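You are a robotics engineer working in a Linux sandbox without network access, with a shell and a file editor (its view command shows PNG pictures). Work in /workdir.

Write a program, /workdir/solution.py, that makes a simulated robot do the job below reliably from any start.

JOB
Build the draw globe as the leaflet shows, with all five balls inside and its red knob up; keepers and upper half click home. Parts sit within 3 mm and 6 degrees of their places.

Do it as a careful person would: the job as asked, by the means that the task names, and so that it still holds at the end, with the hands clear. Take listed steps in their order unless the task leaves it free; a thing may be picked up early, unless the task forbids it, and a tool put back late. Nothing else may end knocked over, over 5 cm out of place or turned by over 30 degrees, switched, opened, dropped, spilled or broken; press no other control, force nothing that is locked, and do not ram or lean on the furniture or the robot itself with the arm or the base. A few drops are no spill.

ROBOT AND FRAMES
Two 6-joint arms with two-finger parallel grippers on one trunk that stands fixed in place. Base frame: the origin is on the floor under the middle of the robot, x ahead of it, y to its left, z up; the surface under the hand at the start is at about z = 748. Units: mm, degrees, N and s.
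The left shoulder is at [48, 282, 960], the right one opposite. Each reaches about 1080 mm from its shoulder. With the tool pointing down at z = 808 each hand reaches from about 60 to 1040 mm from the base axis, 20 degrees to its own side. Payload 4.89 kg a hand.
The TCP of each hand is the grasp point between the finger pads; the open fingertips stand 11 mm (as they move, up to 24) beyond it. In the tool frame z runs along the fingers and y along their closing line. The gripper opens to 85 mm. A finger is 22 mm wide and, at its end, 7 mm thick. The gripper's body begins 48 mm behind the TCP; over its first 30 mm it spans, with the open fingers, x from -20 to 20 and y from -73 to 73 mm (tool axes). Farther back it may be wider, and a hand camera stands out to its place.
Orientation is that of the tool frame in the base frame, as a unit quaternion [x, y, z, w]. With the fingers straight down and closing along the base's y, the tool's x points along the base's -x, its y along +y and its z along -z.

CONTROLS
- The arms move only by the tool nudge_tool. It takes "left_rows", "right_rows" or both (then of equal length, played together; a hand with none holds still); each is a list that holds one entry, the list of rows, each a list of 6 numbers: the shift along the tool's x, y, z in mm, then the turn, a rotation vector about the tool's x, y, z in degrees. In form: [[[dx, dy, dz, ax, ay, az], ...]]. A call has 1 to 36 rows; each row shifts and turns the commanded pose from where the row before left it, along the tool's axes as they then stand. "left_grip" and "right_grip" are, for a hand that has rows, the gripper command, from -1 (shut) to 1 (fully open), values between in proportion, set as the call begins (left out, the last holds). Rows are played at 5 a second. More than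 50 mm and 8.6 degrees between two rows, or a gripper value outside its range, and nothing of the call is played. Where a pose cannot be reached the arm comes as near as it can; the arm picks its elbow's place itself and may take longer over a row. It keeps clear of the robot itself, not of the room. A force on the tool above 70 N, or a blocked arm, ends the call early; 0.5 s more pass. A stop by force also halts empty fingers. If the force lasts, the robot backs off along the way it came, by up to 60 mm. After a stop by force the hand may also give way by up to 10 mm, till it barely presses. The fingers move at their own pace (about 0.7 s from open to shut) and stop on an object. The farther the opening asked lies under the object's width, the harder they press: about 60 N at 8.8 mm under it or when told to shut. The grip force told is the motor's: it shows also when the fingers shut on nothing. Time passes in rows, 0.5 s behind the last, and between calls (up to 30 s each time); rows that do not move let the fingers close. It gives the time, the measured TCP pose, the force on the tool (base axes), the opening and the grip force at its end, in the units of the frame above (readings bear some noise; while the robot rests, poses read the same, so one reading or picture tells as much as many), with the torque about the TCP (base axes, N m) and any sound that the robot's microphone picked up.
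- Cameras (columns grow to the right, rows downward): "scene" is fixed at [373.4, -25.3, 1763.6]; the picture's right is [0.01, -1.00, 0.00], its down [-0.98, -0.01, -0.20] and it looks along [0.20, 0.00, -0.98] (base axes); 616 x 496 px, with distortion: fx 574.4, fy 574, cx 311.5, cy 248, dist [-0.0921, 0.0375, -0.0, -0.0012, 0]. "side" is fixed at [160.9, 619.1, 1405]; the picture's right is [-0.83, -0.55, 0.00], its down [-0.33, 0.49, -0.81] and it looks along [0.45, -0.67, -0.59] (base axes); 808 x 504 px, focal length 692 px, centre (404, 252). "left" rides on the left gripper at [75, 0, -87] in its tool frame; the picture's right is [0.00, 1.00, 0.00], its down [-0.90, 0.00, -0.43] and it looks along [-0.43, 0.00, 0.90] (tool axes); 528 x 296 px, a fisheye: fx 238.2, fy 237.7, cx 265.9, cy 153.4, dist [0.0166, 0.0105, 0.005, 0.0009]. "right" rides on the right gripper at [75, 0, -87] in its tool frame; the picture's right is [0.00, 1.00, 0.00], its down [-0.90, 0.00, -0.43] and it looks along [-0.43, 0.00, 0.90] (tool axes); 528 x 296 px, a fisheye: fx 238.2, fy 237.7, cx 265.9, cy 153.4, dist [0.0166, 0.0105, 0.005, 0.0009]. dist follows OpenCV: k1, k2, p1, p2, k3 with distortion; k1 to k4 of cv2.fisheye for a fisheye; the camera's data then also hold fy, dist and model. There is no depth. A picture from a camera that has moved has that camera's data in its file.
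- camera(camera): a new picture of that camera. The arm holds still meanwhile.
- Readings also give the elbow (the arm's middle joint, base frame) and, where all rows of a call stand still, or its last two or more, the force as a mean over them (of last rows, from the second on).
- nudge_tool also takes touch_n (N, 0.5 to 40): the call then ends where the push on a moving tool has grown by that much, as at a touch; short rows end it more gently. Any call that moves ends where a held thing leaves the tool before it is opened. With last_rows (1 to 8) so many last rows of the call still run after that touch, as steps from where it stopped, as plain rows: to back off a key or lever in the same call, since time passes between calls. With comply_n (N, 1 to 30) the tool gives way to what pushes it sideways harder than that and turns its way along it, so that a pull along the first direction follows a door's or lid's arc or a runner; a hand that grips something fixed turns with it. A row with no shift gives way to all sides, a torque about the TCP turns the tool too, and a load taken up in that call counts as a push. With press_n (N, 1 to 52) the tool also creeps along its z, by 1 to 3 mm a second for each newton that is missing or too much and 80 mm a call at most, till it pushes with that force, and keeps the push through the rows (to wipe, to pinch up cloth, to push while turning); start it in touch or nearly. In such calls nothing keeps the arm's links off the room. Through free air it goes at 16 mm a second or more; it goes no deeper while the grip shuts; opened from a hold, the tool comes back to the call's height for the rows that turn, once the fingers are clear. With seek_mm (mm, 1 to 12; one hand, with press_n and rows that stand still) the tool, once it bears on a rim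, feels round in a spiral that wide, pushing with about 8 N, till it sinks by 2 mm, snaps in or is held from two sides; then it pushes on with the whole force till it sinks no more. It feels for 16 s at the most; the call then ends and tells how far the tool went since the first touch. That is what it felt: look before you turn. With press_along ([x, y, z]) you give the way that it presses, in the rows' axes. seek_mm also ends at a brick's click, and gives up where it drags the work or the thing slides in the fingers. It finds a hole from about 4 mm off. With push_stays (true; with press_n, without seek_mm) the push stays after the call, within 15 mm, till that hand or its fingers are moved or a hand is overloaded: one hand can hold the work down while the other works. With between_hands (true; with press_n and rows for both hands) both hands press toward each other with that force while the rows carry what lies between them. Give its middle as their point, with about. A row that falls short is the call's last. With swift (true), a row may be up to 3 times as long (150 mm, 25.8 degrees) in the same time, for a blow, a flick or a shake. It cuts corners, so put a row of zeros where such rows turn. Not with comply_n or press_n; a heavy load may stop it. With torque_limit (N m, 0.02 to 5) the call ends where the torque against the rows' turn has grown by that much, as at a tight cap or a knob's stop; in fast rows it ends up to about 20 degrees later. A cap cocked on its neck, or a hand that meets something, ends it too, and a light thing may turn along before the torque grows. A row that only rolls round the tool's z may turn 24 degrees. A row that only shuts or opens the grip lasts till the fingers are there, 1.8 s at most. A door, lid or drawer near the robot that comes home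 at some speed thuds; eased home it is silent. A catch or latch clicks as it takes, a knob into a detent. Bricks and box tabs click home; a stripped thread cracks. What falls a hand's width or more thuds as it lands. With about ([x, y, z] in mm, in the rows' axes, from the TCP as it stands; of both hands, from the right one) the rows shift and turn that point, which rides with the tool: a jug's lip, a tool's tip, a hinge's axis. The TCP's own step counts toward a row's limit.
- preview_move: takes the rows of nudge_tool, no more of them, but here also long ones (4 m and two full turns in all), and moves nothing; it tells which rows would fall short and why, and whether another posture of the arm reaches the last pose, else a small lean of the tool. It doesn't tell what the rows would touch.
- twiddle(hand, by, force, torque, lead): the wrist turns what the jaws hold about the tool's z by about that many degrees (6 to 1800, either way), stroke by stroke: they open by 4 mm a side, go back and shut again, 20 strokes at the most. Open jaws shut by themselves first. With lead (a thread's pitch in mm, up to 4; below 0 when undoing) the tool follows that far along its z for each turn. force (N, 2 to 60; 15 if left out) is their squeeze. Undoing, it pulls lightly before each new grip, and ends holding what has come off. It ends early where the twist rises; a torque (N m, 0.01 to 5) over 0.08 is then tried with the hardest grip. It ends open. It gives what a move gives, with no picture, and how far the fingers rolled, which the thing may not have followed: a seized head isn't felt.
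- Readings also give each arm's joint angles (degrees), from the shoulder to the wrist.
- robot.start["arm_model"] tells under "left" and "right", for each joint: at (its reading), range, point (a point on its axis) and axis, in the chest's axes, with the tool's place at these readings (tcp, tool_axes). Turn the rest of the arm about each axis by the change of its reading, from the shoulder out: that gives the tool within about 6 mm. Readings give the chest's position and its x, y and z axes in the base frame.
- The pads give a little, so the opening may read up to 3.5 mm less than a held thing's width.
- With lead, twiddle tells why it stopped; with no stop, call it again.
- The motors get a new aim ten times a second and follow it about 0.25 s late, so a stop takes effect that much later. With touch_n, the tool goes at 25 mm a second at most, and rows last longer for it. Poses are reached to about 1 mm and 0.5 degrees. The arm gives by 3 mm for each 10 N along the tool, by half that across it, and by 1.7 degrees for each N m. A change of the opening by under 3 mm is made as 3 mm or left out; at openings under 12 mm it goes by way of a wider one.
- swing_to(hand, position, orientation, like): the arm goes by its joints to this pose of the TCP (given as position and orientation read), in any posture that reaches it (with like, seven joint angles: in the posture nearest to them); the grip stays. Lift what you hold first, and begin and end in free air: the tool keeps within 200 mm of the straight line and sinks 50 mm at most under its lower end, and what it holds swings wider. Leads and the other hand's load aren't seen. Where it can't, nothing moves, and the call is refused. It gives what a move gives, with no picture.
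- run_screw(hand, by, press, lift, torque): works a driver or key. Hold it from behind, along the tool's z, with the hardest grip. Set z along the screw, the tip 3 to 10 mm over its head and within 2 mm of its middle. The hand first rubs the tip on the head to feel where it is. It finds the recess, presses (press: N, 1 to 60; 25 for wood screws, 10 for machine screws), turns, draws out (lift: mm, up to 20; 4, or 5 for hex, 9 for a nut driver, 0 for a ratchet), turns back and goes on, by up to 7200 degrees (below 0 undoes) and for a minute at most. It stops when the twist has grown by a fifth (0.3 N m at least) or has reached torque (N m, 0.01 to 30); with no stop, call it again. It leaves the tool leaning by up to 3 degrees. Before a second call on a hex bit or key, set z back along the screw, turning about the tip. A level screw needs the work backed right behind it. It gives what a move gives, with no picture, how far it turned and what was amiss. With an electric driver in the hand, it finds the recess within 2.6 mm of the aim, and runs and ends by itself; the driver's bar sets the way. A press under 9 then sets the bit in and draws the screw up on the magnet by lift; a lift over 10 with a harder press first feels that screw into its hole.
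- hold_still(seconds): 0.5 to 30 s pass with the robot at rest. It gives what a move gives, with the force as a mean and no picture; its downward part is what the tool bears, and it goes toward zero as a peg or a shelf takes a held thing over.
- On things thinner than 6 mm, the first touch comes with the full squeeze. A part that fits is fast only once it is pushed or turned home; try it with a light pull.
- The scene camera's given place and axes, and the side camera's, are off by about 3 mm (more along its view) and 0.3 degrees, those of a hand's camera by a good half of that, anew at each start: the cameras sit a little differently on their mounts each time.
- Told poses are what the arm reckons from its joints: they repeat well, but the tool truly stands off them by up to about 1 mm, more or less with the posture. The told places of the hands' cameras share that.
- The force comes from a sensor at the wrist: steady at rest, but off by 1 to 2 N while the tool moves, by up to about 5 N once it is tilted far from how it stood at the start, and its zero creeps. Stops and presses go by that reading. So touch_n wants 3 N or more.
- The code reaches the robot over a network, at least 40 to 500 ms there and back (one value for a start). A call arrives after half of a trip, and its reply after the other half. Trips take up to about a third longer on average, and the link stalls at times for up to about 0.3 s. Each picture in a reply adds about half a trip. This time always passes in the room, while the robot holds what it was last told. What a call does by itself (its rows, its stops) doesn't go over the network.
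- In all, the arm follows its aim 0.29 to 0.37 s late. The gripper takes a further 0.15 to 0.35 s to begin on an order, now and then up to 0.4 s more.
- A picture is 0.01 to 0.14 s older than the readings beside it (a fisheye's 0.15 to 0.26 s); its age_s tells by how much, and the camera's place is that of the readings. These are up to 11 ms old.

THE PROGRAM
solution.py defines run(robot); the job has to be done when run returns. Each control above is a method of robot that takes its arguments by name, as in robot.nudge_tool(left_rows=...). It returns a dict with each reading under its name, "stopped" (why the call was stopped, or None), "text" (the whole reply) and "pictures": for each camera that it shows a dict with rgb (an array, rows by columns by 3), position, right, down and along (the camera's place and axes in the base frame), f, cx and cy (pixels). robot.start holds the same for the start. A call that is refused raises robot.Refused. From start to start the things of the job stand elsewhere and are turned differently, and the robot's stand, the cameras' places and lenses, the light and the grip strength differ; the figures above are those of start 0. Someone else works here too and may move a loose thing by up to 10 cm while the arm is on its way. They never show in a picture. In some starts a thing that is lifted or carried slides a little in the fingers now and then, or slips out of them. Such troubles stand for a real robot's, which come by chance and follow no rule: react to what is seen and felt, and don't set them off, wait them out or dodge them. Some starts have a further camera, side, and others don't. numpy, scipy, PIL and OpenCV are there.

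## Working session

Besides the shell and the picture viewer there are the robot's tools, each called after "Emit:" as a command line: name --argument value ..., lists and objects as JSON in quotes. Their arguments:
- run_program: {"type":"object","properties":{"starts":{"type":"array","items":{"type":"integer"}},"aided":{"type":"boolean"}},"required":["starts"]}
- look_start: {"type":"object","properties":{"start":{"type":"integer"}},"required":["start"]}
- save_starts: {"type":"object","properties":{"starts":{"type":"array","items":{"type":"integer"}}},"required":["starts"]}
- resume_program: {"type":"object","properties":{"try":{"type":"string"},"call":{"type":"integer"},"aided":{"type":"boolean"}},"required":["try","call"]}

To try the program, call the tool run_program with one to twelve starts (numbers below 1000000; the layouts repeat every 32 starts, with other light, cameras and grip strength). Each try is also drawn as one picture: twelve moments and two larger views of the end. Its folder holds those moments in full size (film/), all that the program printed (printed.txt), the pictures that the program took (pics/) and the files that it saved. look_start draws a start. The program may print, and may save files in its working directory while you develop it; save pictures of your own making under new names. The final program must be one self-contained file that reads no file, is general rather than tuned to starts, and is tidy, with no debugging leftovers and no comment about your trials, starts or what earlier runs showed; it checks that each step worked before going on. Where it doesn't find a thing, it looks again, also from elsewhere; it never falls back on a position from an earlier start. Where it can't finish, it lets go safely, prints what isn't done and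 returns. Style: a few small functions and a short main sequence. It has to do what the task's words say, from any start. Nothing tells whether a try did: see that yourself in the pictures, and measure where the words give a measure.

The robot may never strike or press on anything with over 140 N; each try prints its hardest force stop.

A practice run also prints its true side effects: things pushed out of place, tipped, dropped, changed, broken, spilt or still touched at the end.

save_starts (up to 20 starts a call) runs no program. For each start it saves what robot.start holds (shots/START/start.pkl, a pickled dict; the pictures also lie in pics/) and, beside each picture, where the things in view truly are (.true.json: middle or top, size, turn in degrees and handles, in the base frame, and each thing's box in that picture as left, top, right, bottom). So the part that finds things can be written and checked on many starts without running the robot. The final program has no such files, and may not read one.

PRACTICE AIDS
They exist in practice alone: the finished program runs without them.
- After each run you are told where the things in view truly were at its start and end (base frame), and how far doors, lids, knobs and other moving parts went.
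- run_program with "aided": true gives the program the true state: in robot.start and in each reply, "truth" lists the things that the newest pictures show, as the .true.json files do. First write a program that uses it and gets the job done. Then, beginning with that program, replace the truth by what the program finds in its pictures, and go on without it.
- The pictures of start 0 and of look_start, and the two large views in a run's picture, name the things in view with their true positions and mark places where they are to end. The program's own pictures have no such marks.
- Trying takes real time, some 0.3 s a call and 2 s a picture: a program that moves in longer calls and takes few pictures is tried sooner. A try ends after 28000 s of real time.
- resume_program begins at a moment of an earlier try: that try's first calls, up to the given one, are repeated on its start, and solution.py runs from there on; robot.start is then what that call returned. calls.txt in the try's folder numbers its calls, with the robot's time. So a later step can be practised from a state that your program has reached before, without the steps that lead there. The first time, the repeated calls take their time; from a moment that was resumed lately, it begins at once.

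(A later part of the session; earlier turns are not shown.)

```bash
cd /workdir && cat src/a_geometry.py src/b_models.py
```

```text
"""Builds the draw globe: finds each part with the hand cameras, plans a grasp and fits it."""
import collections
import contextlib
import copy
import functools
import itertools

import cv2
import numpy as np
from scipy.spatial.transform import Rotation

X, Y, Z = np.eye(3)
inv = np.linalg.inv


# ------------------------------------------------------------------ poses and solids

def pose(at=(0, 0, 0), turn=(0, 0, 0)):
    """A 4x4 pose from a place (mm) and a rotation vector (degrees)."""
    matrix = np.eye(4)
    matrix[:3, :3] = Rotation.from_rotvec(turn, degrees=True).as_matrix()
    matrix[:3, 3] = at
    return matrix


def turned(axis, degrees):
    return pose(turn=axis * degrees)


def turn_of(matrix):
    return Rotation.from_matrix(matrix[:3, :3]).as_rotvec(degrees=True)


def nudge(pivot, values):
    """The motion that shifts by three values and turns by three more, in the pivot's axes."""
    return pivot @ pose(values[:3], values[3:]) @ inv(pivot)


def carry(frame, points):
    return points @ frame[:3, :3].T + frame[:3, 3]


def length(vectors):
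    return np.sqrt(np.einsum('...i,...i->...', vectors, vectors))


def unit(vectors):
    return vectors / np.maximum(length(vectors), 1e-9)[..., None]


def box(x, y, z, frame=np.eye(4)):
    """A block; each extent is a (low, high) pair or a width about the middle."""
    spans = np.array([s if np.ndim(s) else (-s / 2, s / 2) for s in (x, y, z)], float)
    return 'box', frame @ pose(spans.mean(1)), np.diff(spans)[:, 0] / 2


def rod(radius, span, frame=np.eye(4)):
    """A cylinder along the frame's z."""
    return ('rod',) + box(2 * radius, 2 * radius, span, frame)[1:]


def ball(radius, at=(0, 0, 0)):
    return 'ball', pose(at), np.full(3, float(radius))


def solid_distance(solid, points):
    kind, frame, half = solid
    local = (points - frame[:3, 3]) @ frame[:3, :3]
    if kind == 'ball':
        return length(local) - half[0]
    if kind == 'rod':
        local[..., 0] = local[..., 1] = length(local[..., :2])
    over = np.abs(local) - half
    inside = np.minimum(np.maximum(np.maximum(over[..., 0], over[..., 1]), over[..., 2]), 0)
    return length(np.maximum(over[..., kind == 'rod':], 0)) + inside


def solid_edges(solid, step):
    """Points on a solid's edges: rows of place, tangent and the two faces' normals."""
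    kind, frame, half = solid
    rows = []
    if kind == 'box':
        for (t, a, b), i, j in itertools.product([(X, Y, Z), (Y, Z, X), (Z, X, Y)], (-1, 1), (-1, 1)):
            count = max(2, round(2 * half @ t / step))
            rows += [[(t * ((2 * k + 1) / count - 1) + i * a + j * b) * half, t, i * a, j * b]
                     for k in range(count)]
    if kind == 'rod':
        for angle, i in itertools.product(np.arange(0, 2 * np.pi, step / half[0]), (-1, 1)):
            out = X * np.cos(angle) + Y * np.sin(angle)
            rows.append([(out + i * Z) * half, np.cross(Z, out), out, i * Z])
    rows = np.reshape(rows, (-1, 4, 3)) @ frame[:3, :3].T
    rows[:, 0] += frame[:3, 3]
    return rows


def solid_skin(solid, step):
    """Points on a solid's curved faces: rows of place and normal."""
    kind, frame, half = solid
    rows = np.zeros((0, 2, 3))
    if kind == 'rod':
        count = max(2, round(2 * half[2] / step))
        angle, height = np.meshgrid(np.arange(36) * np.pi / 18, (2 * np.arange(count) + 1) / count - 1)
        out = np.stack([np.cos(angle), np.sin(angle), 0 * angle], -1).reshape(-1, 3)
        rows = np.stack([(out + height.reshape(-1, 1) * Z) * half, out], 1)
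    if kind == 'ball':
        height = np.linspace(-1, 1, 400)
        angle, across = np.arange(400) * 2.39996, np.sqrt(1 - height ** 2)
        out = np.stack([across * np.cos(angle), across * np.sin(angle), height], 1)
        rows = np.stack([out * half, out], 1)
    rows = rows @ frame[:3, :3].T
    rows[:, 0] += frame[:3, 3]
    return rows


class Shape:
    """Solids less holes. `marks` only add edges; `bulk` only takes up room (glass, margins)."""

    def __init__(self, solids, holes=(), marks=(), bulk=(), step=3.0):
        self.solids, self.holes, self.bulk = list(solids), list(holes), list(bulk)
        self.marks, self.step = list(marks), step
        corners = np.array(list(itertools.product((-1, 1), repeat=3)))
        corners = np.vstack([carry(frame, corners * half) for _, frame, half in self.solids + self.bulk])
        self.bounds = box(*zip(corners.min(0), corners.max(0)))

    def distance(self, points, with_bulk=False):
        solids = self.solids + self.bulk * with_bulk
        result = np.min([solid_distance(s, points) for s in solids], 0, initial=1e4)
        for hole in self.holes:
            result = np.maximum(result, -solid_distance(hole, points))
        return result

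    def surface(self, step):
        """Points all over the outside, about `step` apart."""
        points = []
        for kind, frame, half in self.solids + self.bulk:
            grid = itertools.product(*[np.linspace(-1, 1, max(2, round(2 * h / step) + 1)) for h in half])
            cube = np.array([p for p in grid if np.abs(p).max() == 1])
            rounded = slice({'box': 0, 'rod': 2, 'ball': 3}[kind])
            cube[:, rounded] = unit(cube[:, rounded]) * np.abs(cube[:, rounded]).max(1, keepdims=True, initial=0)
            points.append(carry(frame, cube * half))
        points = np.vstack(points)
        return points[np.abs(self.distance(points, True)) < 0.05]

    def points(self):
        return self.surface(1.5 + length(self.bounds[2]) / 12)

    def filled(self):
        return Shape(self.solids + self.bulk)

    def hulls(self):
        return [Shape([solid]).surface(max(10, solid[2].max() / 8)) for solid in self.solids]

    def creases(self):
        rows = np.vstack([solid_edges(s, self.step) for s in self.solids + self.holes])
        filled = sum(self.distance(rows[:, 0] + 0.1 * (i * rows[:, 2] + j * rows[:, 3])) < 0
                     for i in (-1, 1) for j in (-1, 1))
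        marked = [solid_edges(s, self.step) for s in self.marks]
        return np.vstack([rows[filled % 2 == 1]] + marked)[:, :2]

    def skin(self):
        rows = np.vstack([solid_skin(s, self.step) for s in self.solids])
        return rows[np.abs(self.distance(rows[:, 0])) < 0.05]


class Thing:
    """A shape at a pose; `doubt` is by how many mm it may really stand out beyond that."""

    def __init__(self, shape, where, doubt=1.0):
        self.shape, self.pose, self.doubt = shape, where, doubt

    @property
    def middle(self):
        return carry(self.pose, self.shape.bounds[1][:3, 3])

    def distance(self, points, with_bulk=False, reach=40):
        """Distance from the thing; beyond `reach` that from its bounding box will do."""
        local = carry(inv(self.pose), points)
        result = solid_distance(self.shape.bounds, local)
        near = result < reach
        if near.any():
            result[near] = self.shape.distance(local[near], with_bulk)
        return result


def distance(things, points, with_bulk=False):
    result = np.full(points.shape[:-1], 1e4)
    for thing in things:
        result = np.minimum(result, thing.distance(points, with_bulk))
    return result


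# ------------------------------------------------------------------ the hand

CAMERA_MOUNT = pose((75, 0, -87), -25.5 * Y) @ turned(Z, 90)
ALONG_X = turned(Y, 90)
DOWN = turned(Y, 180)


def fingertip(gap):
    """How far the fingertips stand beyond the TCP at this opening."""
    return np.sqrt(57.5 ** 2 - (gap / 2 - 5.5) ** 2) - 33


def finger_solids(gap):
    """The two pads with their backs, and the links behind them."""
    tip, pad = fingertip(gap), gap / 2
    solids = [box(width, (pad + inner, pad + outer), (tip - back, tip - front), side)
              for width, inner, outer, back, front in
              [(22, 0, 7.5, 37.5, 0), (15, 7, 13.5, 37.5, 10), (28, 2, 24, 48, 36), (40, 0, 31, 85, 44)]
              for side in (np.eye(4), turned(Z, 180))]
    return solids[:4], solids[4:]


PAD_FACES = np.array(list(itertools.product(np.linspace(-10, 10, 11), (-0.5, 0.5), np.arange(-31, 0, 1.5))))
PALM = [rod(38, (-150, -63)), box(40, 60, (-70, -48))]
CAMERA_BODY = [box(44, 36, (-40, 3), CAMERA_MOUNT), box((30, 80), 24, (-125, -100))]
PAD_EDGES = np.array([((x, y * side, z), along) for side in (-1, 1) for x, y, z, along in
                      [(x, y, z, Z) for x, y in ((-11, 42.55), (11, 44.1)) for z in range(-22, 5, 2)]
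                      + [(x, 42.55, z, X) for x in range(-6, 7, 2) for z in (10.7, -26.8)]])


def contact(shape, tool, gap):
    """How much of the pads lies on the shape, with the tool at this pose in the shape's frame."""
    faces = carry(tool, PAD_FACES * (1, gap, 1) + fingertip(gap) * Z)
    return (shape.distance(faces) < 0.8) @ (1 - (PAD_FACES[:, 0] / 13) ** 2)


@functools.cache
def gripper_shape(gap):
    pads, links = finger_solids(gap)
    return Shape(pads + links + PALM)


@functools.cache
def gripper_points(gap, coarseness=1):
    """Points on the hand, each with the extra room that it wants: rows of x, y, z, room."""
    pads, links = finger_solids(gap)
    rows = []
    for solids, step, room in (pads, 3.5, 0), (links, 8, 2), (PALM + CAMERA_BODY, 14, 8):
        points = Shape(solids).surface(step * coarseness)
        rows.append(np.c_[points, np.full(len(points), room)])
    return np.vstack(rows)


# ------------------------------------------------------------------ the bench and the kit

def socket(x, y, size, foot, top):
    """The four walls of a holder."""
    (long, wide), at, wall = size, pose((x, y, 0)), 4.3
    return [wall_box for side in (at, at @ turned(Z, 180)) for wall_box in
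            (box((long / 2 - wall, long / 2), wide, (foot, top), side),
             box(long - 2 * wall, (wide / 2 - wall, wide / 2), (foot, top), side))]


TABLE_HEIGHT = 740
BENCH = Shape(
    [box((-165, 135), (125, 290), (0, 8)), box((-165, 135), (-295, -125), (0, 8)),
     box((-160, -100), 60, (0, 4)), *socket(-130, 0, (55, 27), 4, 16),
     *socket(-45, 190, (33, 25), 8, 26), *socket(-45, 255, (33, 25), 8, 26),
     *socket(-120, 190, (20, 24.5), 8, 16), *socket(-120, 255, (20, 24.5), 8, 16)],
    bulk=[rod(22, (8, 15), pose((65, 208, 0)))]
    + [rod(8, (8, 16), pose((x, y, 0))) for x, y in
       [(-125, -155), (-125, -210), (-125, -265), (-70, -183), (-70, -237)]],
    step=6)
TABLE = Shape([box((-207, 600), 2400, (-60, 0))])
LEANING = pose(154 * X, 28.5 * Y)
LEAFLET = Shape([box((0, 3), 420, (0, 306), LEANING)], bulk=[box((0, 200), 420, (0, 306), LEANING)], step=8)
SHIRTS = Shape([box((-142, 66), (366, 600), (0, 62))])
OTHER_TRAY = Shape([box((-165, 135), (-525, -360), (0, 8))])
OTHER_KIT = Shape([box((-165, 135), (-1000, -535), (0, 50)), rod(27, (8, 35), pose((-60, -410, 0))),
                   box((-145, -115), (-500, -395), (8, 26)), rod(46, (8, 60), pose((65, -445, 0))),
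                   rod(55, (45, 114), pose((65, -445, 0))), box((48, 82), (-540, -350), (105, 115)),
                   box((0, 200), (-1000, -400), (0, 306), LEANING)])

BASE = Shape([box(190, 110, (0, 24))],
             [box((x - 7.6, x + 7.6), 23.4, (6, 24)) for x in (-73, 73)], step=4)
UPRIGHT = Shape([box(14, 34, (18, 117.8)), box(14, 22, (0, 18))], [box(14, 10, (100, 117.8))])
KEEPER = Shape([box(16, 34, 12), box(13.4, 9, (-14.5, -6))], step=2)
WHEEL = Shape([rod(21.6, 16, ALONG_X)], marks=[box(16, 15.6, 15.6)], step=2)
BALL = Shape([ball(7.5)])
LOWER_HALF = Shape(
    [rod(54, 13.6), rod(6.8, 129, ALONG_X), rod(4, 166, ALONG_X),
     box((82.5, 100), 8, 8), box((-100, -82.5), 8, 8)],
    [rod(47, 13.6), ball(47), box(110, 110, (6.8, 60))],
    marks=[rod(19, (-44.6, -44.5))], bulk=[ball(50), rod(18, (-56, -47))])
UPPER_HALF = Shape([rod(54, (7, 12)), rod(46, (0, 7)), rod(12, (55, 73))],
                   [rod(43, (0, 12)), box(110, 110, (-60, 0))], bulk=[ball(50, (0, 0, 7))])


def spins(axis, step):
    return [turned(axis, angle) for angle in range(0, 360, step)]


class Kind:
    """A kind of thing. It may lie in any of its `rests`; `twins` are the turns that leave it the
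    same. `pinches` are frames whose y is a line along which the fingers may close on it, each
    with the width there; the fingers come in at the `angles`, `depths` and `offsets` about it."""

    def __init__(self, name, shape, colour, rests, twins, slack, pinches=(), angles=(), depths=(), offsets=(0,)):
        self.name, self.shape, self.colour, self.slack = name, shape, colour, slack
        self.rests, self.twins = np.array(rests), np.array(twins)
        self.choices = pinches, angles, depths, offsets
        self.size = length(shape.bounds[2])

    def apart(self, one, other):
        """By how many mm and how many degrees two poses of it differ."""
        shift = length(carry(one, self.shape.bounds[1][:3, 3]) - carry(other, self.shape.bounds[1][:3, 3]))
        trace = np.trace((inv(one) @ other @ self.twins)[:, :3, :3], axis1=1, axis2=2).max()
        return np.array([shift, np.degrees(np.arccos(np.clip((trace - 1) / 2, -1, 1)))])

    def all_ways(self, poses):
        """The poses, each turned in the ways that leave the part the same."""
        return np.array([where @ twin for where in poses for twin in self.twins[::len(self.twins) // 13 + 1]])

    def probes(self):
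        """Points inside it, just outside it, on its edges and on its surface."""
        random = np.random.default_rng(0)
        _, frame, half = self.shape.bounds
        margin = 4 + self.size / 20
        points = carry(frame, random.uniform(-1, 1, (30000, 3)) * (half + margin + 2))
        depth = self.shape.distance(points)
        plain = Shape(self.shape.solids, self.shape.holes + self.shape.marks).distance(points) < -1.5
        return (points[plain][:60], points[np.abs(depth - margin) < 2][:60],
                random.permutation(self.shape.creases[:, 0])[:120],
                random.permutation(self.shape.points)[:100])

    def grips(self):
        """The TCP's poses on the part, the widths there, and the shares of the best contact."""
        found = []
        for (frame, width), angle, depth, offset, flip in itertools.product(*self.choices, HALF_TURNS):
            grip = frame @ DOWN @ turned(Y, angle) @ pose((offset, 0, depth - fingertip(width))) @ flip
            if self.shape.distance(carry(grip, gripper_points(width + 8)[::3, :3]), True).min() > 1:
                found.append((grip, width, contact(self.shape, grip, width)))
        grips, widths, contacts = map(np.array, zip(*found))
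        return grips, widths, contacts / contacts.max()


class Part(Thing):
    def __init__(self, kind, where):
        super().__init__(kind.shape, where, doubt=2)
        self.kind, self.fitted = kind, False
        self.snags = []  # tool poses at which grasping it was tried in vain
        self.laid_at = np.zeros(3)

    def settle(self, supports):
        """Lays it level, and onto its support, if it nearly lies so."""
        up, middle = self.pose[2, :3], self.middle
        level = unit(np.where(np.abs(up) < 0.05, 0, up))
        self.pose = self.pose @ pose(turn=np.degrees(np.cross(level, up)))
        self.pose = pose(middle - self.middle) @ self.pose
        gap = distance(supports, carry(self.pose, self.shape.points), True).min()
        if -2 - self.kind.size / 20 < gap < 6:
            self.pose = pose(-gap * Z) @ self.pose


DARK, WOOD, WALNUT, RED, YELLOW, EDGE, ROOM = range(7)
LEVEL = [np.eye(4)]
ANY_FACE = [*spins(X, 180), turned(X, 90), turned(Y, 90)]
HALF_TURNS = spins(Z, 180)
FIXED = 1e-3
SLIDING = 4, 4, FIXED, FIXED, FIXED, 3
ROLLING = 3, 3, 1.5, FIXED, FIXED, FIXED
TUMBLING = 3, 3, 1.5, 5, 5, 5
ALL_ROUND = range(-165, 181, 15)
BENCHES = Kind('bench', BENCH, WOOD, LEVEL, LEVEL, SLIDING)
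BASES = Kind('base', BASE, WALNUT, LEVEL, HALF_TURNS, SLIDING)
UPRIGHTS = Kind('upright', UPRIGHT, WOOD, ANY_FACE, HALF_TURNS, TUMBLING,
                [(pose(z * Z, yaw * Z), width) for z in (30, 65, 100) for yaw, width in ((0, 34), (90, 14))],
                ALL_ROUND, (0, 4, 8, 15))
KEEPERS = Kind('keeper', KEEPER, DARK, ANY_FACE, HALF_TURNS, TUMBLING,
               [(np.eye(4), 34), (turned(Z, 90), 16), (pose(-4.25 * Z, 90 * X), 20.5)],
               ALL_ROUND, (-2.5, -1.5, -0.5, 1, 3, 5), (-3, 0, 3))
WHEELS = Kind('hand wheel', WHEEL, DARK, [ALONG_X, *spins(X, 30)[:3]],
              [a @ b for a in spins(X, 90) for b in HALF_TURNS], TUMBLING,
              [(spin, 43) for spin in spins(X, 15)[:12]], ALL_ROUND, (-1, 2, 6, 10), (-4, 0, 4))
BALLS = Kind('ball', BALL, YELLOW, LEVEL, spins(Z, 30), ROLLING, [(spin, 15) for spin in spins(Z, 15)[:12]],
             (-45, -30, -15, 0, 15, 30, 45), (2, 3.5, 5), (-8.5, -5, 0, 5, 8.5))
LOWER_HALVES = Kind('lower half', LOWER_HALF, RED, LEVEL, HALF_TURNS, TUMBLING,
                    [(side @ turned(Z, yaw) @ pose(51 * Y), 8) for side in HALF_TURNS for yaw in range(-40, 41, 20)]
                    + [(side @ pose(67 * X, roll * X), 13.6) for side in HALF_TURNS for roll in range(-90, 91, 15)],
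                    range(-30, 31, 15), (2, 4))
UPPER_HALVES = Kind('upper half', UPPER_HALF, RED, [turned(X, 128), *LEVEL], spins(Z, 5), TUMBLING,
                    [(spin @ pose(66 * Z), 24) for spin in spins(Z, 20)[:9]]
                    + [(spin @ pose((0, 48.5, 9.5), 180 * Y), 11) for spin in spins(Z, 20)],
                    range(-75, 76, 15), (1, 4, 7), (-3, 0, 3))

# The parts' places on the base, whose name plate faces -y, in the order of the leaflet's steps.
PLACES = {UPRIGHTS: [pose((x, 0, 6.2)) for x in (-73, 73)],
          LOWER_HALVES: [pose((0, 0, 110))],
          KEEPERS: [pose((x, 0, 130.2)) for x in (-73, 73)],
          WHEELS: [pose((90.5, 0, 110))],
          BALLS: [pose((0, 0, 92))] * 5,
          UPPER_HALVES: [pose((0, 0, 110))]}
CLICKING = KEEPERS, UPPER_HALVES
```

```bash
cd /workdir && cat src/c_vision.py src/d_find.py
```

```text
# ------------------------------------------------------------------ pictures

EDGE_CONTRAST = 0.015
GAMMA = 2.2
SURE, LIKELY = 0.8, 0.55


def ramp(values, zero, one):
    return ((values - zero) / (one - zero)).clip(0, 1)


def edge_tensor(image, faint):
    """Per pixel: the products of the image's slopes, and the square of a slope too faint to count."""
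    across, down = (cv2.Scharr(image, -1, dx, 1 - dx, scale=1 / 32) for dx in (1, 0))
    return np.stack([across * across, across * down, down * down, faint ** 2], -1)


class View:
    """A hand camera's picture, with the hand's own fingers as they stood in it."""

    def __init__(self, picture, arm):
        self.arm, self.hand, self.told = arm, gripper_shape(round(arm.gap)), np.eye(4)
        self.told[:3] = np.stack([picture[key] for key in ('right', 'down', 'along', 'position')], 1)
        self.focal = np.array([picture['f'], picture['fy']])
        self.centre = np.array([picture['cx'], picture['cy']])
        self.lens = np.array(picture['dist'])
        self.rgb = cv2.GaussianBlur(picture['rgb'].astype(np.float32), (0, 0), 0.6)
        light = cv2.GaussianBlur((picture['rgb'].astype(np.float32) / 255 + 0.1) ** GAMMA, (0, 0), 0.6)
        self.tensor = edge_tensor(light, EDGE_CONTRAST * GAMMA * cv2.GaussianBlur(light, (0, 0), 2)).mean(2)

    def by_hue(self):
        view, yellow = copy.copy(self), np.log(self.rgb + 8) @ np.float32([0.5, 0.5, -1])
        view.tensor = edge_tensor(yellow, np.full_like(yellow, 0.04))
        return view

    def suited_to(self, thing):
        """This view; for a ball, which is about as bright as wood, with the edges of hue instead."""
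        return self.by_hue if thing.shape is BALL else self

    @property
    def tool(self):
        return pose(self.arm.offset) @ self.told @ inv(CAMERA_MOUNT)

    @property
    def camera(self):
        return self.tool @ self.arm.mount

    def colours(self):
        """Per pixel: how much it looks like each colour, like an edge and like wood in shade."""
        logs = np.log(self.rgb + 8)
        neutral = self.rgb[(np.abs(np.diff(logs)).max(-1) < 0.15) & (self.rgb.min(-1) > 110)]
        white = np.percentile(np.vstack([neutral, np.full((500, 3), 200)]), 70, axis=0)
        red, yellow = np.moveaxis(-np.diff(logs - np.log(white + 8)), -1, 0)
        light = (self.rgb / white).max(-1)
        wood = ramp(red, 0.04, 0.1) * ramp(yellow, 0.1, 0.2) * ramp(yellow - red, -0.04, 0.03)
        patches = ramp(yellow - np.abs(red), 0.18, 0.32) * ramp(red, -0.05, 0) * ramp(light, 0.5, 0.7)
        edge = np.sqrt(self.tensor[..., 0] + self.tensor[..., 2])
        around = cv2.GaussianBlur(edge, (0, 0), 3)
        return np.stack([
            ramp(light, 0.7, 0.5) * ramp(np.abs(red), 0.13, 0.07) * ramp(np.abs(yellow), 0.2, 0.1),
            wood,
            ramp(light, 0.9, 0.7) * ramp(red, 0.03, 0.1) * ramp(yellow, 0.35, 0.22),
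            ramp(red - yellow, 0.15, 0.45),
            cv2.erode(cv2.dilate(patches, np.ones((9, 9))), np.ones((7, 7))),
            cv2.GaussianBlur((edge - around) / (around + 1.5 * np.sqrt(self.tensor[..., 3])), (0, 0), 0.7),
            ramp(light / np.median([1, *light[wood > 0.9]]), 0.92, 0.78)], -1).astype(np.float16)

    def cues(self, backdrop):
        """The colours, less the lit wood of the backdrop, and last where they count at all."""
        cues, everywhere = self.colours.astype(np.float32), np.moveaxis(np.indices(self.rgb.shape[:2])[::-1], 0, -1)
        cues[..., WOOD] *= 1 - 0.75 * self.covered(backdrop) * (1 - cues[..., -1])
        cues[..., -1] = 1
        return cues * (self.within(everywhere) & ~self.covered([Thing(self.hand, self.tool)]))[..., None]

    def covered(self, things):
        mask = np.zeros(self.rgb.shape[:2], np.uint8)
        for thing in things:
            for hull in thing.shape.hulls:
                local = carry(inv(self.camera) @ thing.pose, hull)
                spots = self.pixels(local[unit(local)[:, 2] > 0.2]).astype(np.int32)
                if len(spots):
                    cv2.fillConvexPoly(mask, cv2.convexHull(spots), 1)
        return cv2.dilate(mask, np.ones((7, 7))) > 0

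    def pixels(self, local):
        """Where points given in the camera's frame appear."""
        aside = length(local[..., :2]) + 1e-9
        angle = np.arctan2(aside, local[..., 2])
        bent = angle * (1 + np.polyval([*self.lens[::-1], 0], angle ** 2))
        return local[..., :2] * (bent / aside)[..., None] * self.focal + self.centre

    def project(self, points):
        return self.pixels(carry(inv(self.camera), points))

    def within(self, pixels):
        size = np.array(self.rgb.shape[1::-1])
        return ((pixels > 2) & (pixels < size - 3)).all(-1) & (length(pixels - self.centre) < 262)

    def sees(self, points, things=()):
        """Which points lie in the picture with none of the things, nor the hand, before them."""
        seen, rays = self.within(self.project(points)), self.camera[:3, 3] - points
        sight = points[::10, None] + np.linspace(0, 1, 20)[:, None] * rays[::10, None]
        things = [thing for thing in (Thing(self.hand, self.tool), *things)
                  if thing.distance(sight, reach=-np.inf).min(initial=np.inf) < 20]
        depth, rays = length(rays) - 25, unit(rays)
        gone = np.full(len(points), 0.7)
        for _ in range(40):
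            active = np.flatnonzero(seen & (gone < depth))
            if not len(active):
                break
            room = distance(things, points[active] + gone[active, None] * rays[active])
            seen[active] = room > -0.02
            gone[active] += np.maximum(room, 0.3 * gone[active].clip(max=12))
        return seen

    def outline(self, thing, others=()):
        """The thing's edges that show here, as places and tangents in its own frame."""
        eye = carry(inv(thing.pose), self.camera[:3, 3])
        skin = thing.shape.skin
        rays = unit(eye - skin[:, 0])
        rim = np.abs((rays * skin[:, 1]).sum(1)) < 0.087
        rims = np.stack([skin[rim, 0] + 0.05 * skin[rim, 1], np.cross(skin[rim, 1], rays[rim])], 1)
        edges = np.vstack([thing.shape.creases, rims])
        edges = edges[np.abs((unit(eye - edges[:, 0]) * edges[:, 1]).sum(1)) < 0.97]
        return edges[self.sees(carry(thing.pose, edges[:, 0]), {thing, *others})]

    def edge_normals(self, placing, edges):
        """Pixels of the edges under a thing-to-camera placing, and the normals to them there."""
        spots = self.pixels(carry(placing, edges[:, 0]))
        along = unit(self.pixels(carry(placing, edges[:, 0] + 0.1 * edges[:, 1])) - spots)
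        return spots, along[:, ::-1] * (1, -1)

    def nearest_edges(self, spots, normals, spread):
        """How far along each normal the picture's edge lies (pixels), and how sure that is."""
        steps = np.arange(-np.ceil(5 * spread) - 1, np.ceil(5 * spread) + 2) / 2
        line = (spots[:, None] + steps[:, None] * normals[:, None]).astype(np.float32)
        tensor = cv2.remap(self.tensor, line, None, cv2.INTER_CUBIC)
        nx, ny = normals.T[..., None]
        facing = (tensor[..., 0] * nx * nx + 2 * tensor[..., 1] * nx * ny + tensor[..., 2] * ny * ny).clip(1e-9)
        total = np.maximum(tensor[..., 0] + tensor[..., 2], facing)
        slope = np.sqrt(facing)
        before, here, after = slope[:, :-2], slope[:, 1:-1], slope[:, 2:]
        peak = (here > before) & (here >= after)
        offset = steps[1:-1] + peak * 0.25 * (before - after) / np.minimum(before - 2 * here + after, -1e-9)
        strength = (facing / (total + np.abs(tensor[..., 3])))[:, 1:-1] ** 3
        weight = peak * strength * np.exp(-0.5 * (offset / spread) ** 2)
        vote = weight * np.sqrt(here)
        return (vote * offset).sum(1) / (vote.sum(1) + 1e-9), weight.max(1)


def match_edges(sightings, slack, spreads):
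    """Least-squares fit of parameters, each held near zero by its slack, to the pictures' edges.

    A sighting is (view, edges, placing), where placing(parameters) leads into the camera's frame.
    """
    values, nudges = np.zeros(len(slack)), 0.01 * np.eye(len(slack))
    for spread in spreads:
        normal_matrix = np.diag(np.array(slack, float) ** -2)
        pull = -normal_matrix @ values
        for view, edges, placing in (sighting for sighting in sightings if len(sighting[1])):
            spots, normals = view.edge_normals(placing(values), edges)
            offsets, weights = view.nearest_edges(spots, normals, spread)
            weights *= min(1, 40 / len(edges))
            moved = view.pixels(np.array([carry(placing(values + n), edges[:, 0]) for n in nudges]))
            rates = ((moved - spots) * normals).sum(-1) / 0.01
            normal_matrix += rates * weights @ rates.T
            pull += rates @ (weights * offsets)
        values += np.linalg.solve(normal_matrix, pull)
    return values


def refine(group, views, others, slack, pivot=None):
    """Moves the things together onto the pictures' edges, within about `slack`: three shifts and
    three turns in the pivot's axes."""
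    pivot = pose(group[0].middle) if pivot is None else pivot
    for spreads in (3, 2, 1.5), (1, 1, 0.7, 0.7):
        sightings = [(view.suited_to(thing), view.outline(thing, [*group, *others]),
                      lambda values, view=view, thing=thing: inv(view.camera) @ nudge(pivot, values) @ thing.pose)
                     for view in views for thing in group]
        motion = nudge(pivot, match_edges(sightings, slack, spreads))
        for thing in group:
            thing.pose = motion @ thing.pose


def calibrate(arm, views, things):
    """Fits how the camera sits on the hand and how far off the arm reckons, from its open pads
    and from things whose places are known."""
    def mount(values):
        return arm.mount @ pose(values[:3], values[3:6])

    def pads_shown(mount):
        return sum(view.nearest_edges(*view.edge_normals(inv(mount), PAD_EDGES), 1.5)[1].sum() for view in views[:6])

    arm.mount = max((arm.mount @ pose(shift) for shift in np.mgrid[-6:6:9j, -6:6:9j, -6:6:9j].reshape(3, -1).T),
                    key=pads_shown)
    for spreads in (3, 2, 2), (1.5, 1, 1, 0.7, 0.7):
        sightings = [(view, PAD_EDGES, lambda values: inv(mount(values))) for view in views]
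        sightings += [(view, view.outline(thing, things), lambda values, view=view, thing=thing:
                       inv(pose(values[6:]) @ view.tool @ mount(values)) @ thing.pose)
                      for view in views for thing in things]
        values = match_edges(sightings, np.repeat((1.5, 0.3, 2), 3), spreads)
        arm.mount, arm.offset = mount(values), arm.offset + values[6:]


def edge_share(group, views, others=(), unseen=0.0):
    """How much of the things' outlines the pictures bear out; `unseen` where they show none."""
    weights = [np.full(10, unseen)]
    for thing, view in itertools.product(group, views):
        edges = view.outline(thing, others)
        if len(edges):
            spots, normals = view.edge_normals(inv(view.camera) @ thing.pose, edges)
            weights.append(view.suited_to(thing).nearest_edges(spots, normals, 0.8)[1])
    return np.concatenate(weights).mean()


def scan(thing, poses, views, others):
    """Puts the thing in that one of the poses which the pictures' edges bear out best."""
    thing.pose = max(poses, key=lambda where: edge_share([Thing(thing.shape, where)], views, others))


def colour_at(points, colour, views, things):
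    """The colour's cue at the points, once for each view that shows them."""
    return [float(view.colours[round(row), round(column), colour]) for view in views
            for column, row in view.project(points[view.sees(points, things)])]


def likeness(part, views, others):
    """About 1 where the views show the part at its pose, near 0 where not; NaN if it is hidden."""
    inside = carry(part.pose, part.kind.probes[0])
    opaque = [Thing(other.shape.filled, other.pose) for other in others if other is not part]
    colours = colour_at(inside, part.kind.colour, views, opaque)
    if len(colours) < len(inside) / 4:
        return np.nan
    if part.kind is BALLS:
        return np.mean(colours) + edge_share([part], views, others) / 2
    return min(1, 2 * np.mean(colours)) * edge_share([part], views, others) / 0.55


def still_there(part, view, others):
    """Whether one view, with its glare and its narrow sight, speaks for the part being at its pose."""
    return edge_share([part], [view], others, 0.5) > 0.25 or not likeness(part, [view], others) < LIKELY


def has_slid(shape, hold, before, after):
    """Whether a held part's edges have left the pixels where an earlier view shows them."""
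    edges = before.outline(Thing(shape, before.tool @ hold))
    spots, normals = before.edge_normals(inv(before.arm.mount) @ hold, edges)
    offsets, weights = before.nearest_edges(spots, normals, 1.5)
    spots, weights = spots + offsets[:, None] * normals, weights * normals[:, 1] ** 2
    shifts = np.arange(-8, 9)
    shares = np.array([after.nearest_edges(spots + (0, shift), normals, 0.8)[1] @ weights for shift in shifts])
    return shares[np.abs(shifts) < 2].max() < max(0.27 * weights.sum(), 0.7 * shares[np.abs(shifts) > 2].max())


def read_roll(wheel, views):
    """Turns the wheel about its axis to match its square insert, trusting near, head-on views most."""
    grid = np.stack(np.meshgrid(*2 * [np.arange(-12, 12.1, 0.4)]), -1)
    total = 0
    for view in views:
        eye = carry(inv(wheel.pose), view.camera[:3, 3])
        face = carry(wheel.pose, np.insert(grid, 0, 8.4 * np.sign(eye[0]), -1))
        face = cv2.remap(view.rgb[..., 0], view.project(face).astype(np.float32), None, cv2.INTER_CUBIC)
        down, across = np.gradient(face)
        slopes = (across + 1j * down)[(length(grid) > 5.5) & (length(grid) < 12)] + 1e-9
        total += (eye[0] / (eye @ eye)) ** 4 * (slopes ** 4 / np.abs(slopes) ** 2).sum() / (np.abs(slopes) ** 2).sum()
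    wheel.pose = wheel.pose @ turned(X, np.degrees(np.angle(total)) / 4)


# ------------------------------------------------------------------ finding things

class Evidence:
    """A block of space; each cell holds the mean of the cues that the views show there."""

    def __init__(self, views, region, step, supports, backdrop=()):
        _, frame, half = region
        counts = (2 * half / step).astype(int) + 1
        self.views, self.supports = views, supports
        self.frame = frame @ pose(-half) @ np.diag([step, step, step, 1])
        self.places = carry(self.frame.astype(np.float32), np.moveaxis(np.indices(counts, np.float32), 0, -1))
        self.cues = np.zeros((*counts, ROOM + 1), np.float32)
        for view in views:
            cues, to_camera = view.cues(backdrop), inv(view.camera).astype(np.float32)
            for layer, places in zip(self.cues, self.places):
                local = carry(to_camera, places)
                shown = cv2.remap(cues, view.pixels(local).astype(np.float32), None, cv2.INTER_LINEAR)
                layer += shown * (300 / length(local).clip(250))[..., None] ** 3
        self.cues /= self.cues[..., -1:] + 0.3
        self.cues[[0, -1]] = self.cues[:, [0, -1]] = self.cues[:, :, [0, -1]] = -0.5
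        self.explain({*supports, *backdrop})
        self.cues[..., ROOM] = [distance(supports, places, True) for places in self.places]

    def explain(self, things):
        """Takes the room of known things out of the evidence."""
        for thing, (layer, places) in itertools.product(things, zip(self.cues, self.places)):
            depth = Thing(thing.shape.filled, thing.pose).distance(places, reach=2)
            layer[depth < 1, :ROOM] = layer[depth < 1, :ROOM].clip(max=-0.01)
            layer[depth < -1.5, :ROOM] = -0.5

    def sample(self, poses, points, cue):
        if len(poses) > 4000:
            return np.vstack([self.sample(half, points, cue) for half in np.array_split(poses, 2)])
        cells = (inv(self.frame) @ poses).astype(np.float32)
        at = cells[:, :3, :3] @ points.T.astype(np.float32) + cells[:, :3, 3:] + 0.5
        at = np.ravel_multi_index(at.astype(np.int32).transpose(1, 0, 2), self.cues.shape[:3], mode='clip')
        return self.cues.reshape(-1, self.cues.shape[3])[at, cue]

    def score(self, kind, poses):
        """High where a part has its colour inside, none outside, edges on its own, and a support."""
        inside, outside, edges, room = map(functools.partial(self.sample, poses), kind.probes,
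                                           (kind.colour, kind.colour, EDGE, ROOM))
        return (inside.mean(1) - outside.clip(0).sum(1) / ((outside >= 0).sum(1) + 1)
                + 2 * edges.sum(1) / max(1, edges.shape[1]) - 0.04 * (np.abs(room.min(1)) - 1.5).clip(0))

    def guesses(self, kind, count):
        """The likeliest different poses, by hill climbing from many places of the right colour."""
        random, swarm = np.random.default_rng(0), 2000 + 8000 * len(kind.rests) * bool(len(kind.probes[2]))
        odds = self.cues[..., kind.colour].clip(0) ** 2 * (0.03 + self.cues[..., EDGE].clip(0))
        odds = (odds * (self.cues[..., ROOM] < 2 * kind.size)).ravel() + 1e-9
        seeds = self.places.reshape(-1, 3)[random.choice(len(odds), swarm, p=odds / odds.sum(dtype=float))]
        leaning = (random.random(swarm) < 0.4) & (kind.slack is TUMBLING)
        free = leaning[:, None] | (Z > 0)
        turns = (Rotation.from_rotvec(random.normal(0, 0.4, (swarm, 3)) * free)
                 * Rotation.from_rotvec(random.uniform(0, 2 * np.pi, (swarm, 1)) * Z))
        poses = random.choice(kind.rests, swarm)
        poses[:, :3, :3] = turns.as_matrix() @ poses[:, :3, :3]
        poses[:, :3, 3] = seeds - np.einsum('nij,nj->ni', poses[:, :3, :3], random.choice(kind.probes[0], swarm))
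        for _ in range(3):
            poses[:, 2, 3] -= self.sample(poses, kind.probes[3], ROOM).min(1)
        scores, middle = np.full(swarm, -np.inf), kind.shape.bounds[1][:3, 3]
        for stride in np.geomspace(3 + kind.size / 10, 0.5, 80):
            steps = random.normal(0, stride, (2, len(poses), 3)) * (random.random((2, len(poses), 3)) < 0.6)
            trials = poses.copy()
            trials[:, :3, :3] = Rotation.from_rotvec(steps[0] * free / kind.size).as_matrix() @ poses[:, :3, :3]
            steps[1, ~free[:, 0], 2] *= 0.3
            trials[:, :3, 3] += steps[1] + (poses - trials)[:, :3, :3] @ middle
            tried = self.score(kind, trials) - 0.03 * free[:, 0]
            poses[tried > scores], scores = trials[tried > scores], np.maximum(tried, scores)
            keep = np.argsort(-scores)[:int(0.9 * len(scores)) + 60]
            poses, scores, free = poses[keep], scores[keep], free[keep]
        found, flip = [], nudge(pose(middle), [0, 0, 0, *180 * (Y if len(kind.rests) > 1 else Z)])
        for where in poses:
            near = [apart for other in found if (apart := kind.apart(where, other))[0] < kind.size]
            if len(found) < count and len(near) < 3 and all((apart > (5, 20)).any() for apart in near):
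                found += [where, where @ flip] if not near and kind.apart(where, where @ flip)[1] > 20 else [where]
        return found

    def find(self, kind, known, count=9):
        """The best fit of a part of this kind, and its likeness."""
        fits, taken = [], [Thing(thing.shape.filled, thing.pose) for thing in known if thing.shape is not SHIRTS]
        for where in self.guesses(kind, count):
            part, merit = Part(kind, where), self.score(kind, where[None])[0]
            views = nearest_views(self.views, part.middle)
            part.settle(self.supports)
            refine([part], views, known, kind.slack)
            part.settle(self.supports)
            free = np.mean(distance(taken, carry(part.pose, kind.probes[0])) < 0) < 0.15
            like = free * np.nan_to_num(likeness(part, views, known))
            fits.append((like + free + min(merit, self.score(kind, part.pose[None])[0] + 0.15), part, like))
        return max(fits, key=lambda fit: fit[0])[1:]


def nearest_views(views, point):
    views = [view for view in views if view.sees(point[None])[0]]
    return sorted(views, key=lambda view: length(view.camera[:3, 3] - point))[:5]
```

```bash
cd /workdir && cat src/e_arm.py src/f_plan.py
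```

```text
# ------------------------------------------------------------------ the arms

SLIDE = 25  # how far a carried part may sink in the fingers unnoticed


class Trouble(Exception):
    """A step that did not go as planned."""


def blend(start, goal, spin, step):
    """Poses on the straight way to `goal`, going round by `spin` degrees about the tool's z."""
    swing = turn_of(inv(start) @ goal @ turned(Z, -spin))
    shift = goal[:3, 3] - start[:3, 3]
    count = int(max(length(shift) / step, (length(swing) + abs(spin)) / 7.5)) + 1
    return [pose(t * shift) @ start @ pose(turn=t * swing) @ turned(Z, t * spin)
            for t in np.arange(1, count + 1) / count]


def straightened(tool):
    """The tool pose swung the short way till its fingers point down."""
    swing = np.degrees(np.arccos(-tool[2, 2].clip(-1, 1))) * unit(np.cross(Z, -tool[2, :3]))
    return tool @ pose(turn=swing)


class Arm:
    """One arm: where it can reach, what room it takes up, and its calls to the robot."""

    def __init__(self, robot, name):
        self.robot, self.name = robot, name
        self.side = 1 if name == 'left' else -1
        self.mount, self.offset, self.bias = CAMERA_MOUNT, np.zeros(3), np.zeros(3)
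        self.reading, self.clicked = robot.start, False
        self.load = self.hold = self.grasp_view = None
        self.tool = self.measured

        model = robot.start['arm_model'][name]
        points, sideways = np.array(model['point']), np.array(model['axis'][1])
        in_plane = points - np.outer(points @ sideways, sideways)
        self.shoulder = points[0] + robot.start['chest position']
        self.offsets = (points[[3, 4, 5]] - points[0]) @ sideways
        self.upper_arm, self.forearm = length(in_plane[3] - in_plane[1]), length(in_plane[4] - in_plane[3])
        self.hand = abs((points[5] - model['tcp']) @ model['axis'][6])
        self.wrist = length(np.cross(points[5] - model['tcp'], model['axis'][6]))

    @property
    def gap(self):
        return self.reading[f'{self.name}_finger_gap']

    @property
    def squeezing(self):
        return self.reading[f'{self.name}_gripper_force'] > 10

    @property
    def measured(self):
        turn = Rotation.from_quat(self.reading[f'{self.name}_orientation']).as_rotvec(degrees=True)
        return pose(self.reading[f'{self.name}_position'] + self.offset + self.bias, turn)

    def look(self):
        """Takes a picture; its place also tells the tool's pose more finely than the readings do."""
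        view = View(self.robot.camera(camera=self.name)['pictures'][self.name], self)
        self.bias = self.bias + 0.5 * (view.tool[:3, 3] - self.measured[:3, 3])
        self.follow(view.tool)
        return view

    def follow(self, tool):
        self.tool = tool
        if self.load:
            self.load.pose = tool @ self.hold

    def posture(self, tools):
        """For tool poses: how far out of reach (below 0 if within), the last joint's angle, and the
        joints' places."""
        axis, centre = tools[:, :3, 2], tools[:, :3, 3] - self.hand * tools[:, :3, 2]
        out = centre - self.shoulder
        radius = np.maximum(length(out[:, :2]), 140)
        heading = np.arctan2(out[:, 1], out[:, 0]) - np.arcsin(self.offsets[2] / radius)
        ahead = np.outer(np.cos(heading), X) + np.outer(np.sin(heading), Y)
        sideways = np.cross(Z, ahead)
        link = np.cross(axis, sideways)
        slant, link = length(link), unit(link)
        twist = np.degrees(np.arctan2((np.cross(link, -tools[:, :3, 0]) * axis).sum(1),
                                      (link * -tools[:, :3, 0]).sum(1)))
        wrist = centre - self.wrist * link
        reach = wrist - self.offsets[2] * sideways - self.shoulder
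        span = length(reach)
        along = (self.upper_arm ** 2 - self.forearm ** 2 + span ** 2) / (2 * span)
        rise = np.sqrt((self.upper_arm ** 2 - along ** 2).clip(0))
        elbow = self.shoulder + along[:, None] * unit(reach) + rise[:, None] * np.cross(unit(reach), sideways)
        excess = np.max([span / (self.upper_arm + self.forearm) - 0.975, 1 - span / 240, 1 - radius / 260,
                         np.abs(twist) / 165 - 1, 0.3 - slant, -0.2 - (link * ahead).sum(1)], 0)
        chain = [elbow + self.offsets[0] * sideways, self.shoulder + reach + self.offsets[1] * sideways,
                 wrist, centre, centre + 65 * axis]
        return excess, twist, np.stack(chain, 1)

    def strain(self, tools):
        """How awkward tool poses are: far tilted, far twisted or out of reach."""
        excess, twist, _ = self.posture(tools)
        tilt = np.degrees(np.arccos(-tools[:, 2, 2].clip(-1, 1)))
        strain = (tilt / 45) ** 2 / 2 + (tilt / 60) ** 6 + (twist / 155) ** 8
        return np.where((excess < 0) & (tilt < 85), strain, np.inf)

    def risk(self, tools, things, gap=None, coarseness=1):
        """For each tool pose: 0 with arm, hand and load far from the things, 1 at a touch."""
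        tools = np.reshape(tools, (-1, 4, 4))
        excess, _, chain = self.posture(tools)
        shares = np.linspace(0, 1, 5)[:, None, None, None]
        links = chain[:, :-1] * shares + chain[:, 1:] * (1 - shares)
        points = gripper_points(round(self.gap if gap is None else gap), coarseness)
        if self.load and gap is None:
            points = np.vstack([points, np.pad(carry(self.hold, self.load.shape.points), ((0, 0), (0, 1)))])
        placed = points[:, :3] @ tools[:, :3, :3].transpose(0, 2, 1) + tools[:, None, :3, 3]
        total = 40 * excess.clip(0)
        for thing in things:
            room = (thing.distance(links, True, reach=110) - 70).min((0, 2))
            near = thing.distance(placed[:, ::len(points) // 35], reach=-np.inf).min(1) < 70
            room[near] = np.minimum(room[near], (thing.distance(placed[near], True) - points[:, 3]).min(1))
            total += np.where(room > 0, np.exp(-room.clip(0) / thing.doubt), 1 - room)
        return total

    def way(self, start, goal, step):
        twists = self.posture(np.array([start, goal]))[1]
        return blend(start, goal, twists[1] - twists[0], step)

    def play(self, tools, settle=2, gap=None, **options):
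        """Runs through the poses; tells whether it got through without being stopped."""
        steps = [inv(a) @ b for a, b in zip([self.tool, *tools], tools)]
        rows = [[*map(float, step[:3, 3]), *map(float, turn_of(step))] for step in steps] + [[0.0] * 6] * settle
        if gap is not None:
            options[f'{self.name}_grip'] = float(np.clip(gap / 42.5 - 1, -1, 1))
        for first in range(0, len(rows), 36):
            try:
                self.reading = self.robot.nudge_tool(**{f'{self.name}_rows': [rows[first:first + 36]]}, **options)
            except self.robot.Refused as refusal:
                self.follow(self.measured)
                raise Trouble(f'a move was refused: {refusal}') from refusal
            self.clicked |= 'snap' in str(self.reading.get('heard'))
            if self.reading['stopped']:
                break
        goal = [self.tool, *tools][-1]
        error = inv(goal) @ self.measured
        astray = max(length(error[:3, 3]), length(turn_of(error))) > 1.5
        self.follow(self.measured if astray or self.reading['stopped'] or 'press_n' in options else goal)
        if self.load and self.gap < 4:
            part, self.load = self.load, None
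            part.pose = pose((*part.middle[:2], TABLE_HEIGHT + 10))
            raise Trouble('it slipped out of the fingers')
        return not self.reading['stopped']

    def move(self, goal, step=30, **options):
        return self.play(self.way(self.tool, goal, step), **options)

    def shift(self, offset, step=15, **options):
        return self.move(pose(offset) @ self.tool, step, **options)

    def set_gap(self, gap):
        self.play([], settle=1, gap=gap)

    def press(self, force, direction, **options):
        self.play([], settle=6, press_n=force, press_along=(direction @ self.tool[:3, :3]).tolist(), **options)

    def route(self, goal, things, overhead):
        """The lowest way to `goal` that is clear of the things: straight if short, else up, across and down."""
        far = length((goal - self.tool)[:3, 3]) > 130
        allowed = 0.05 + 1.2 * self.risk([self.tool, goal], things).max()
        best, heights = (allowed + 0.7, None), np.arange(min(self.tool[2, 3], goal[2, 3]), 1200, 25)
        for upright, height in itertools.product((False, True), heights):
            raised = [pose(Z * max(0, height - end[2, 3])) @ end for end in (self.tool, goal)]
            across = [straightened(end) for end in raised] if upright else raised
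            corners = [self.tool, raised[0], *across, raised[1], goal]
            legs = [leg for leg in zip(corners, corners[1:]) if not np.allclose(*leg)] or [(goal, goal)]
            crossing = np.array([across[0], *self.way(*across, 20)])
            risk = far * self.risk(crossing, [overhead], self.gap, 3).max()
            if self.load and risk < best[0]:
                risk += min(0.3, self.risk(pose(-SLIDE * Z) @ crossing, things, coarseness=3).max())
            if risk < best[0]:
                risk += self.risk([tool for leg in legs for tool in self.way(*leg, 12)], things).max()
            if risk < best[0]:
                best = risk, [tool for leg in legs for tool in (*self.way(*leg, 20 if self.load else 40), leg[1])][:-1]
            if risk < allowed:
                break
        if best[1] is None:
            raise Trouble(f'the {self.name} arm has no clear way')
        return best[1]


# ------------------------------------------------------------------ choosing a grasp

Grasp = collections.namedtuple('Grasp', 'cost arm part grip width way seat', defaults=[None] * 4)
PLAY = 10
STANDOFF = 32
GOOD, FAIR, HOPELESS = 8, 11, 22


def upward(tool):
    """A short step up, as nearly upright as the space between the pads allows."""
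    return 35 * unit(Z - tool[:3, 1] * tool[2, 1])


def way_out(arm, part, tool, gap, things):
    """The risk and the step of the safer way between a grip on the part and free air: upward, or,
    from under an overhang, back along the fingers."""
    def risk(way):
        gone = np.array([0, 10, 25, 50, 75, 100, 130, 160])
        tools = [pose(min(100, mm) * unit(way) + max(0, mm - 100) * Z) @ tool for mm in gone]
        hand = np.array([carry(on_way, gripper_points(gap)[::3, :3]) for on_way in tools[1:5]])
        return arm.risk(tools, things, gap) + 3 * (part.distance(hand, True).min() < 0.5)

    up, back = risk(upward(tool)), -100 * tool[:3, 2]
    best = up.max(), upward(tool)
    if up.max() > arm.risk([tool], things, gap)[0] + 0.3:
        room = distance(things, carry(part.pose, part.shape.points) + np.linspace(0, back, 8)[:, None], True).min(1)
        if room.min() >= min(0, room[0]):
            best = min(best, (risk(back).max() + 0.3, back), key=lambda choice: choice[0])
    return best


def awkwardness(arm, tools):
    """The arm's strain at the tool poses, which it must also be able to reach from well above."""
    flat = tools.reshape(-1, 4, 4)
    above = flat.copy()
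    above[:, 2, 3] = (flat[:, 2, 3] + 60).clip(TABLE_HEIGHT + 240)
    return np.maximum(arm.strain(flat), arm.strain(above)).reshape(tools.shape[:-2])


def best_seat(arm, places, width, entry, things, limit=HOPELESS):
    """Of the tool poses at which a held part could be let go: the least cost, and which it is."""
    strains, best = awkwardness(arm, places), (np.inf, 0)
    least = strains + 10 * arm.risk(places, things, width + PLAY, 3)
    for tried, index in enumerate(np.argsort(least)):
        if least[index] >= min(limit, best[0] - 0.5 * tried):
            break
        way = [pose(offset) @ places[index] for offset in
               (0 * Z, STANDOFF / 2 * entry, STANDOFF * entry, STANDOFF * entry + 40 * Z, upward(places[index]))]
        risk = max(arm.risk(way[:4], things, width).max(), arm.risk(way[::4], things, width + PLAY).max())
        best = min(best, (strains[index] + 10 * risk, index))
    return best


def best_grasp(arm, part, seats, entry, things):
    """The safest grip that takes the part from where it lies to one of the seats."""
    grips, widths, contacts = part.kind.grips
    seats = part.kind.all_ways(seats)
    picks, places = part.pose @ grips, seats @ grips[:, None]
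    at_part = awkwardness(arm, picks) + 4 * (1 - contacts)
    for snag in part.snags:
        at_part += 5 * (length((picks - snag)[:, :3, 3]) + 20 * length((picks - snag)[:, :3, 2]) < 8)
    least = at_part + awkwardness(arm, places).min(1)
    for width in set(widths):
        some = (widths == width) & (least < HOPELESS)
        least[some] += 10 * arm.risk(picks[some], things, width + PLAY, 3)
    best = Grasp(HOPELESS, arm, part)
    for tried, i in enumerate(np.argsort(least)[:200]):
        if least[i] >= best.cost - 0.02 * tried * (best.grip is not None):
            break
        risk, way = way_out(arm, part, picks[i], widths[i] + PLAY, things)
        cost = at_part[i] + 10 * max(risk, arm.risk([picks[i], pose(way) @ picks[i]], things, widths[i]).max())
        more, j = best_seat(arm, places[i], widths[i], entry, things, best.cost - cost)
        if cost + more < best.cost:
            best = Grasp(cost + more, arm, part, grips[i], widths[i], way, seats[j])
    return best
```

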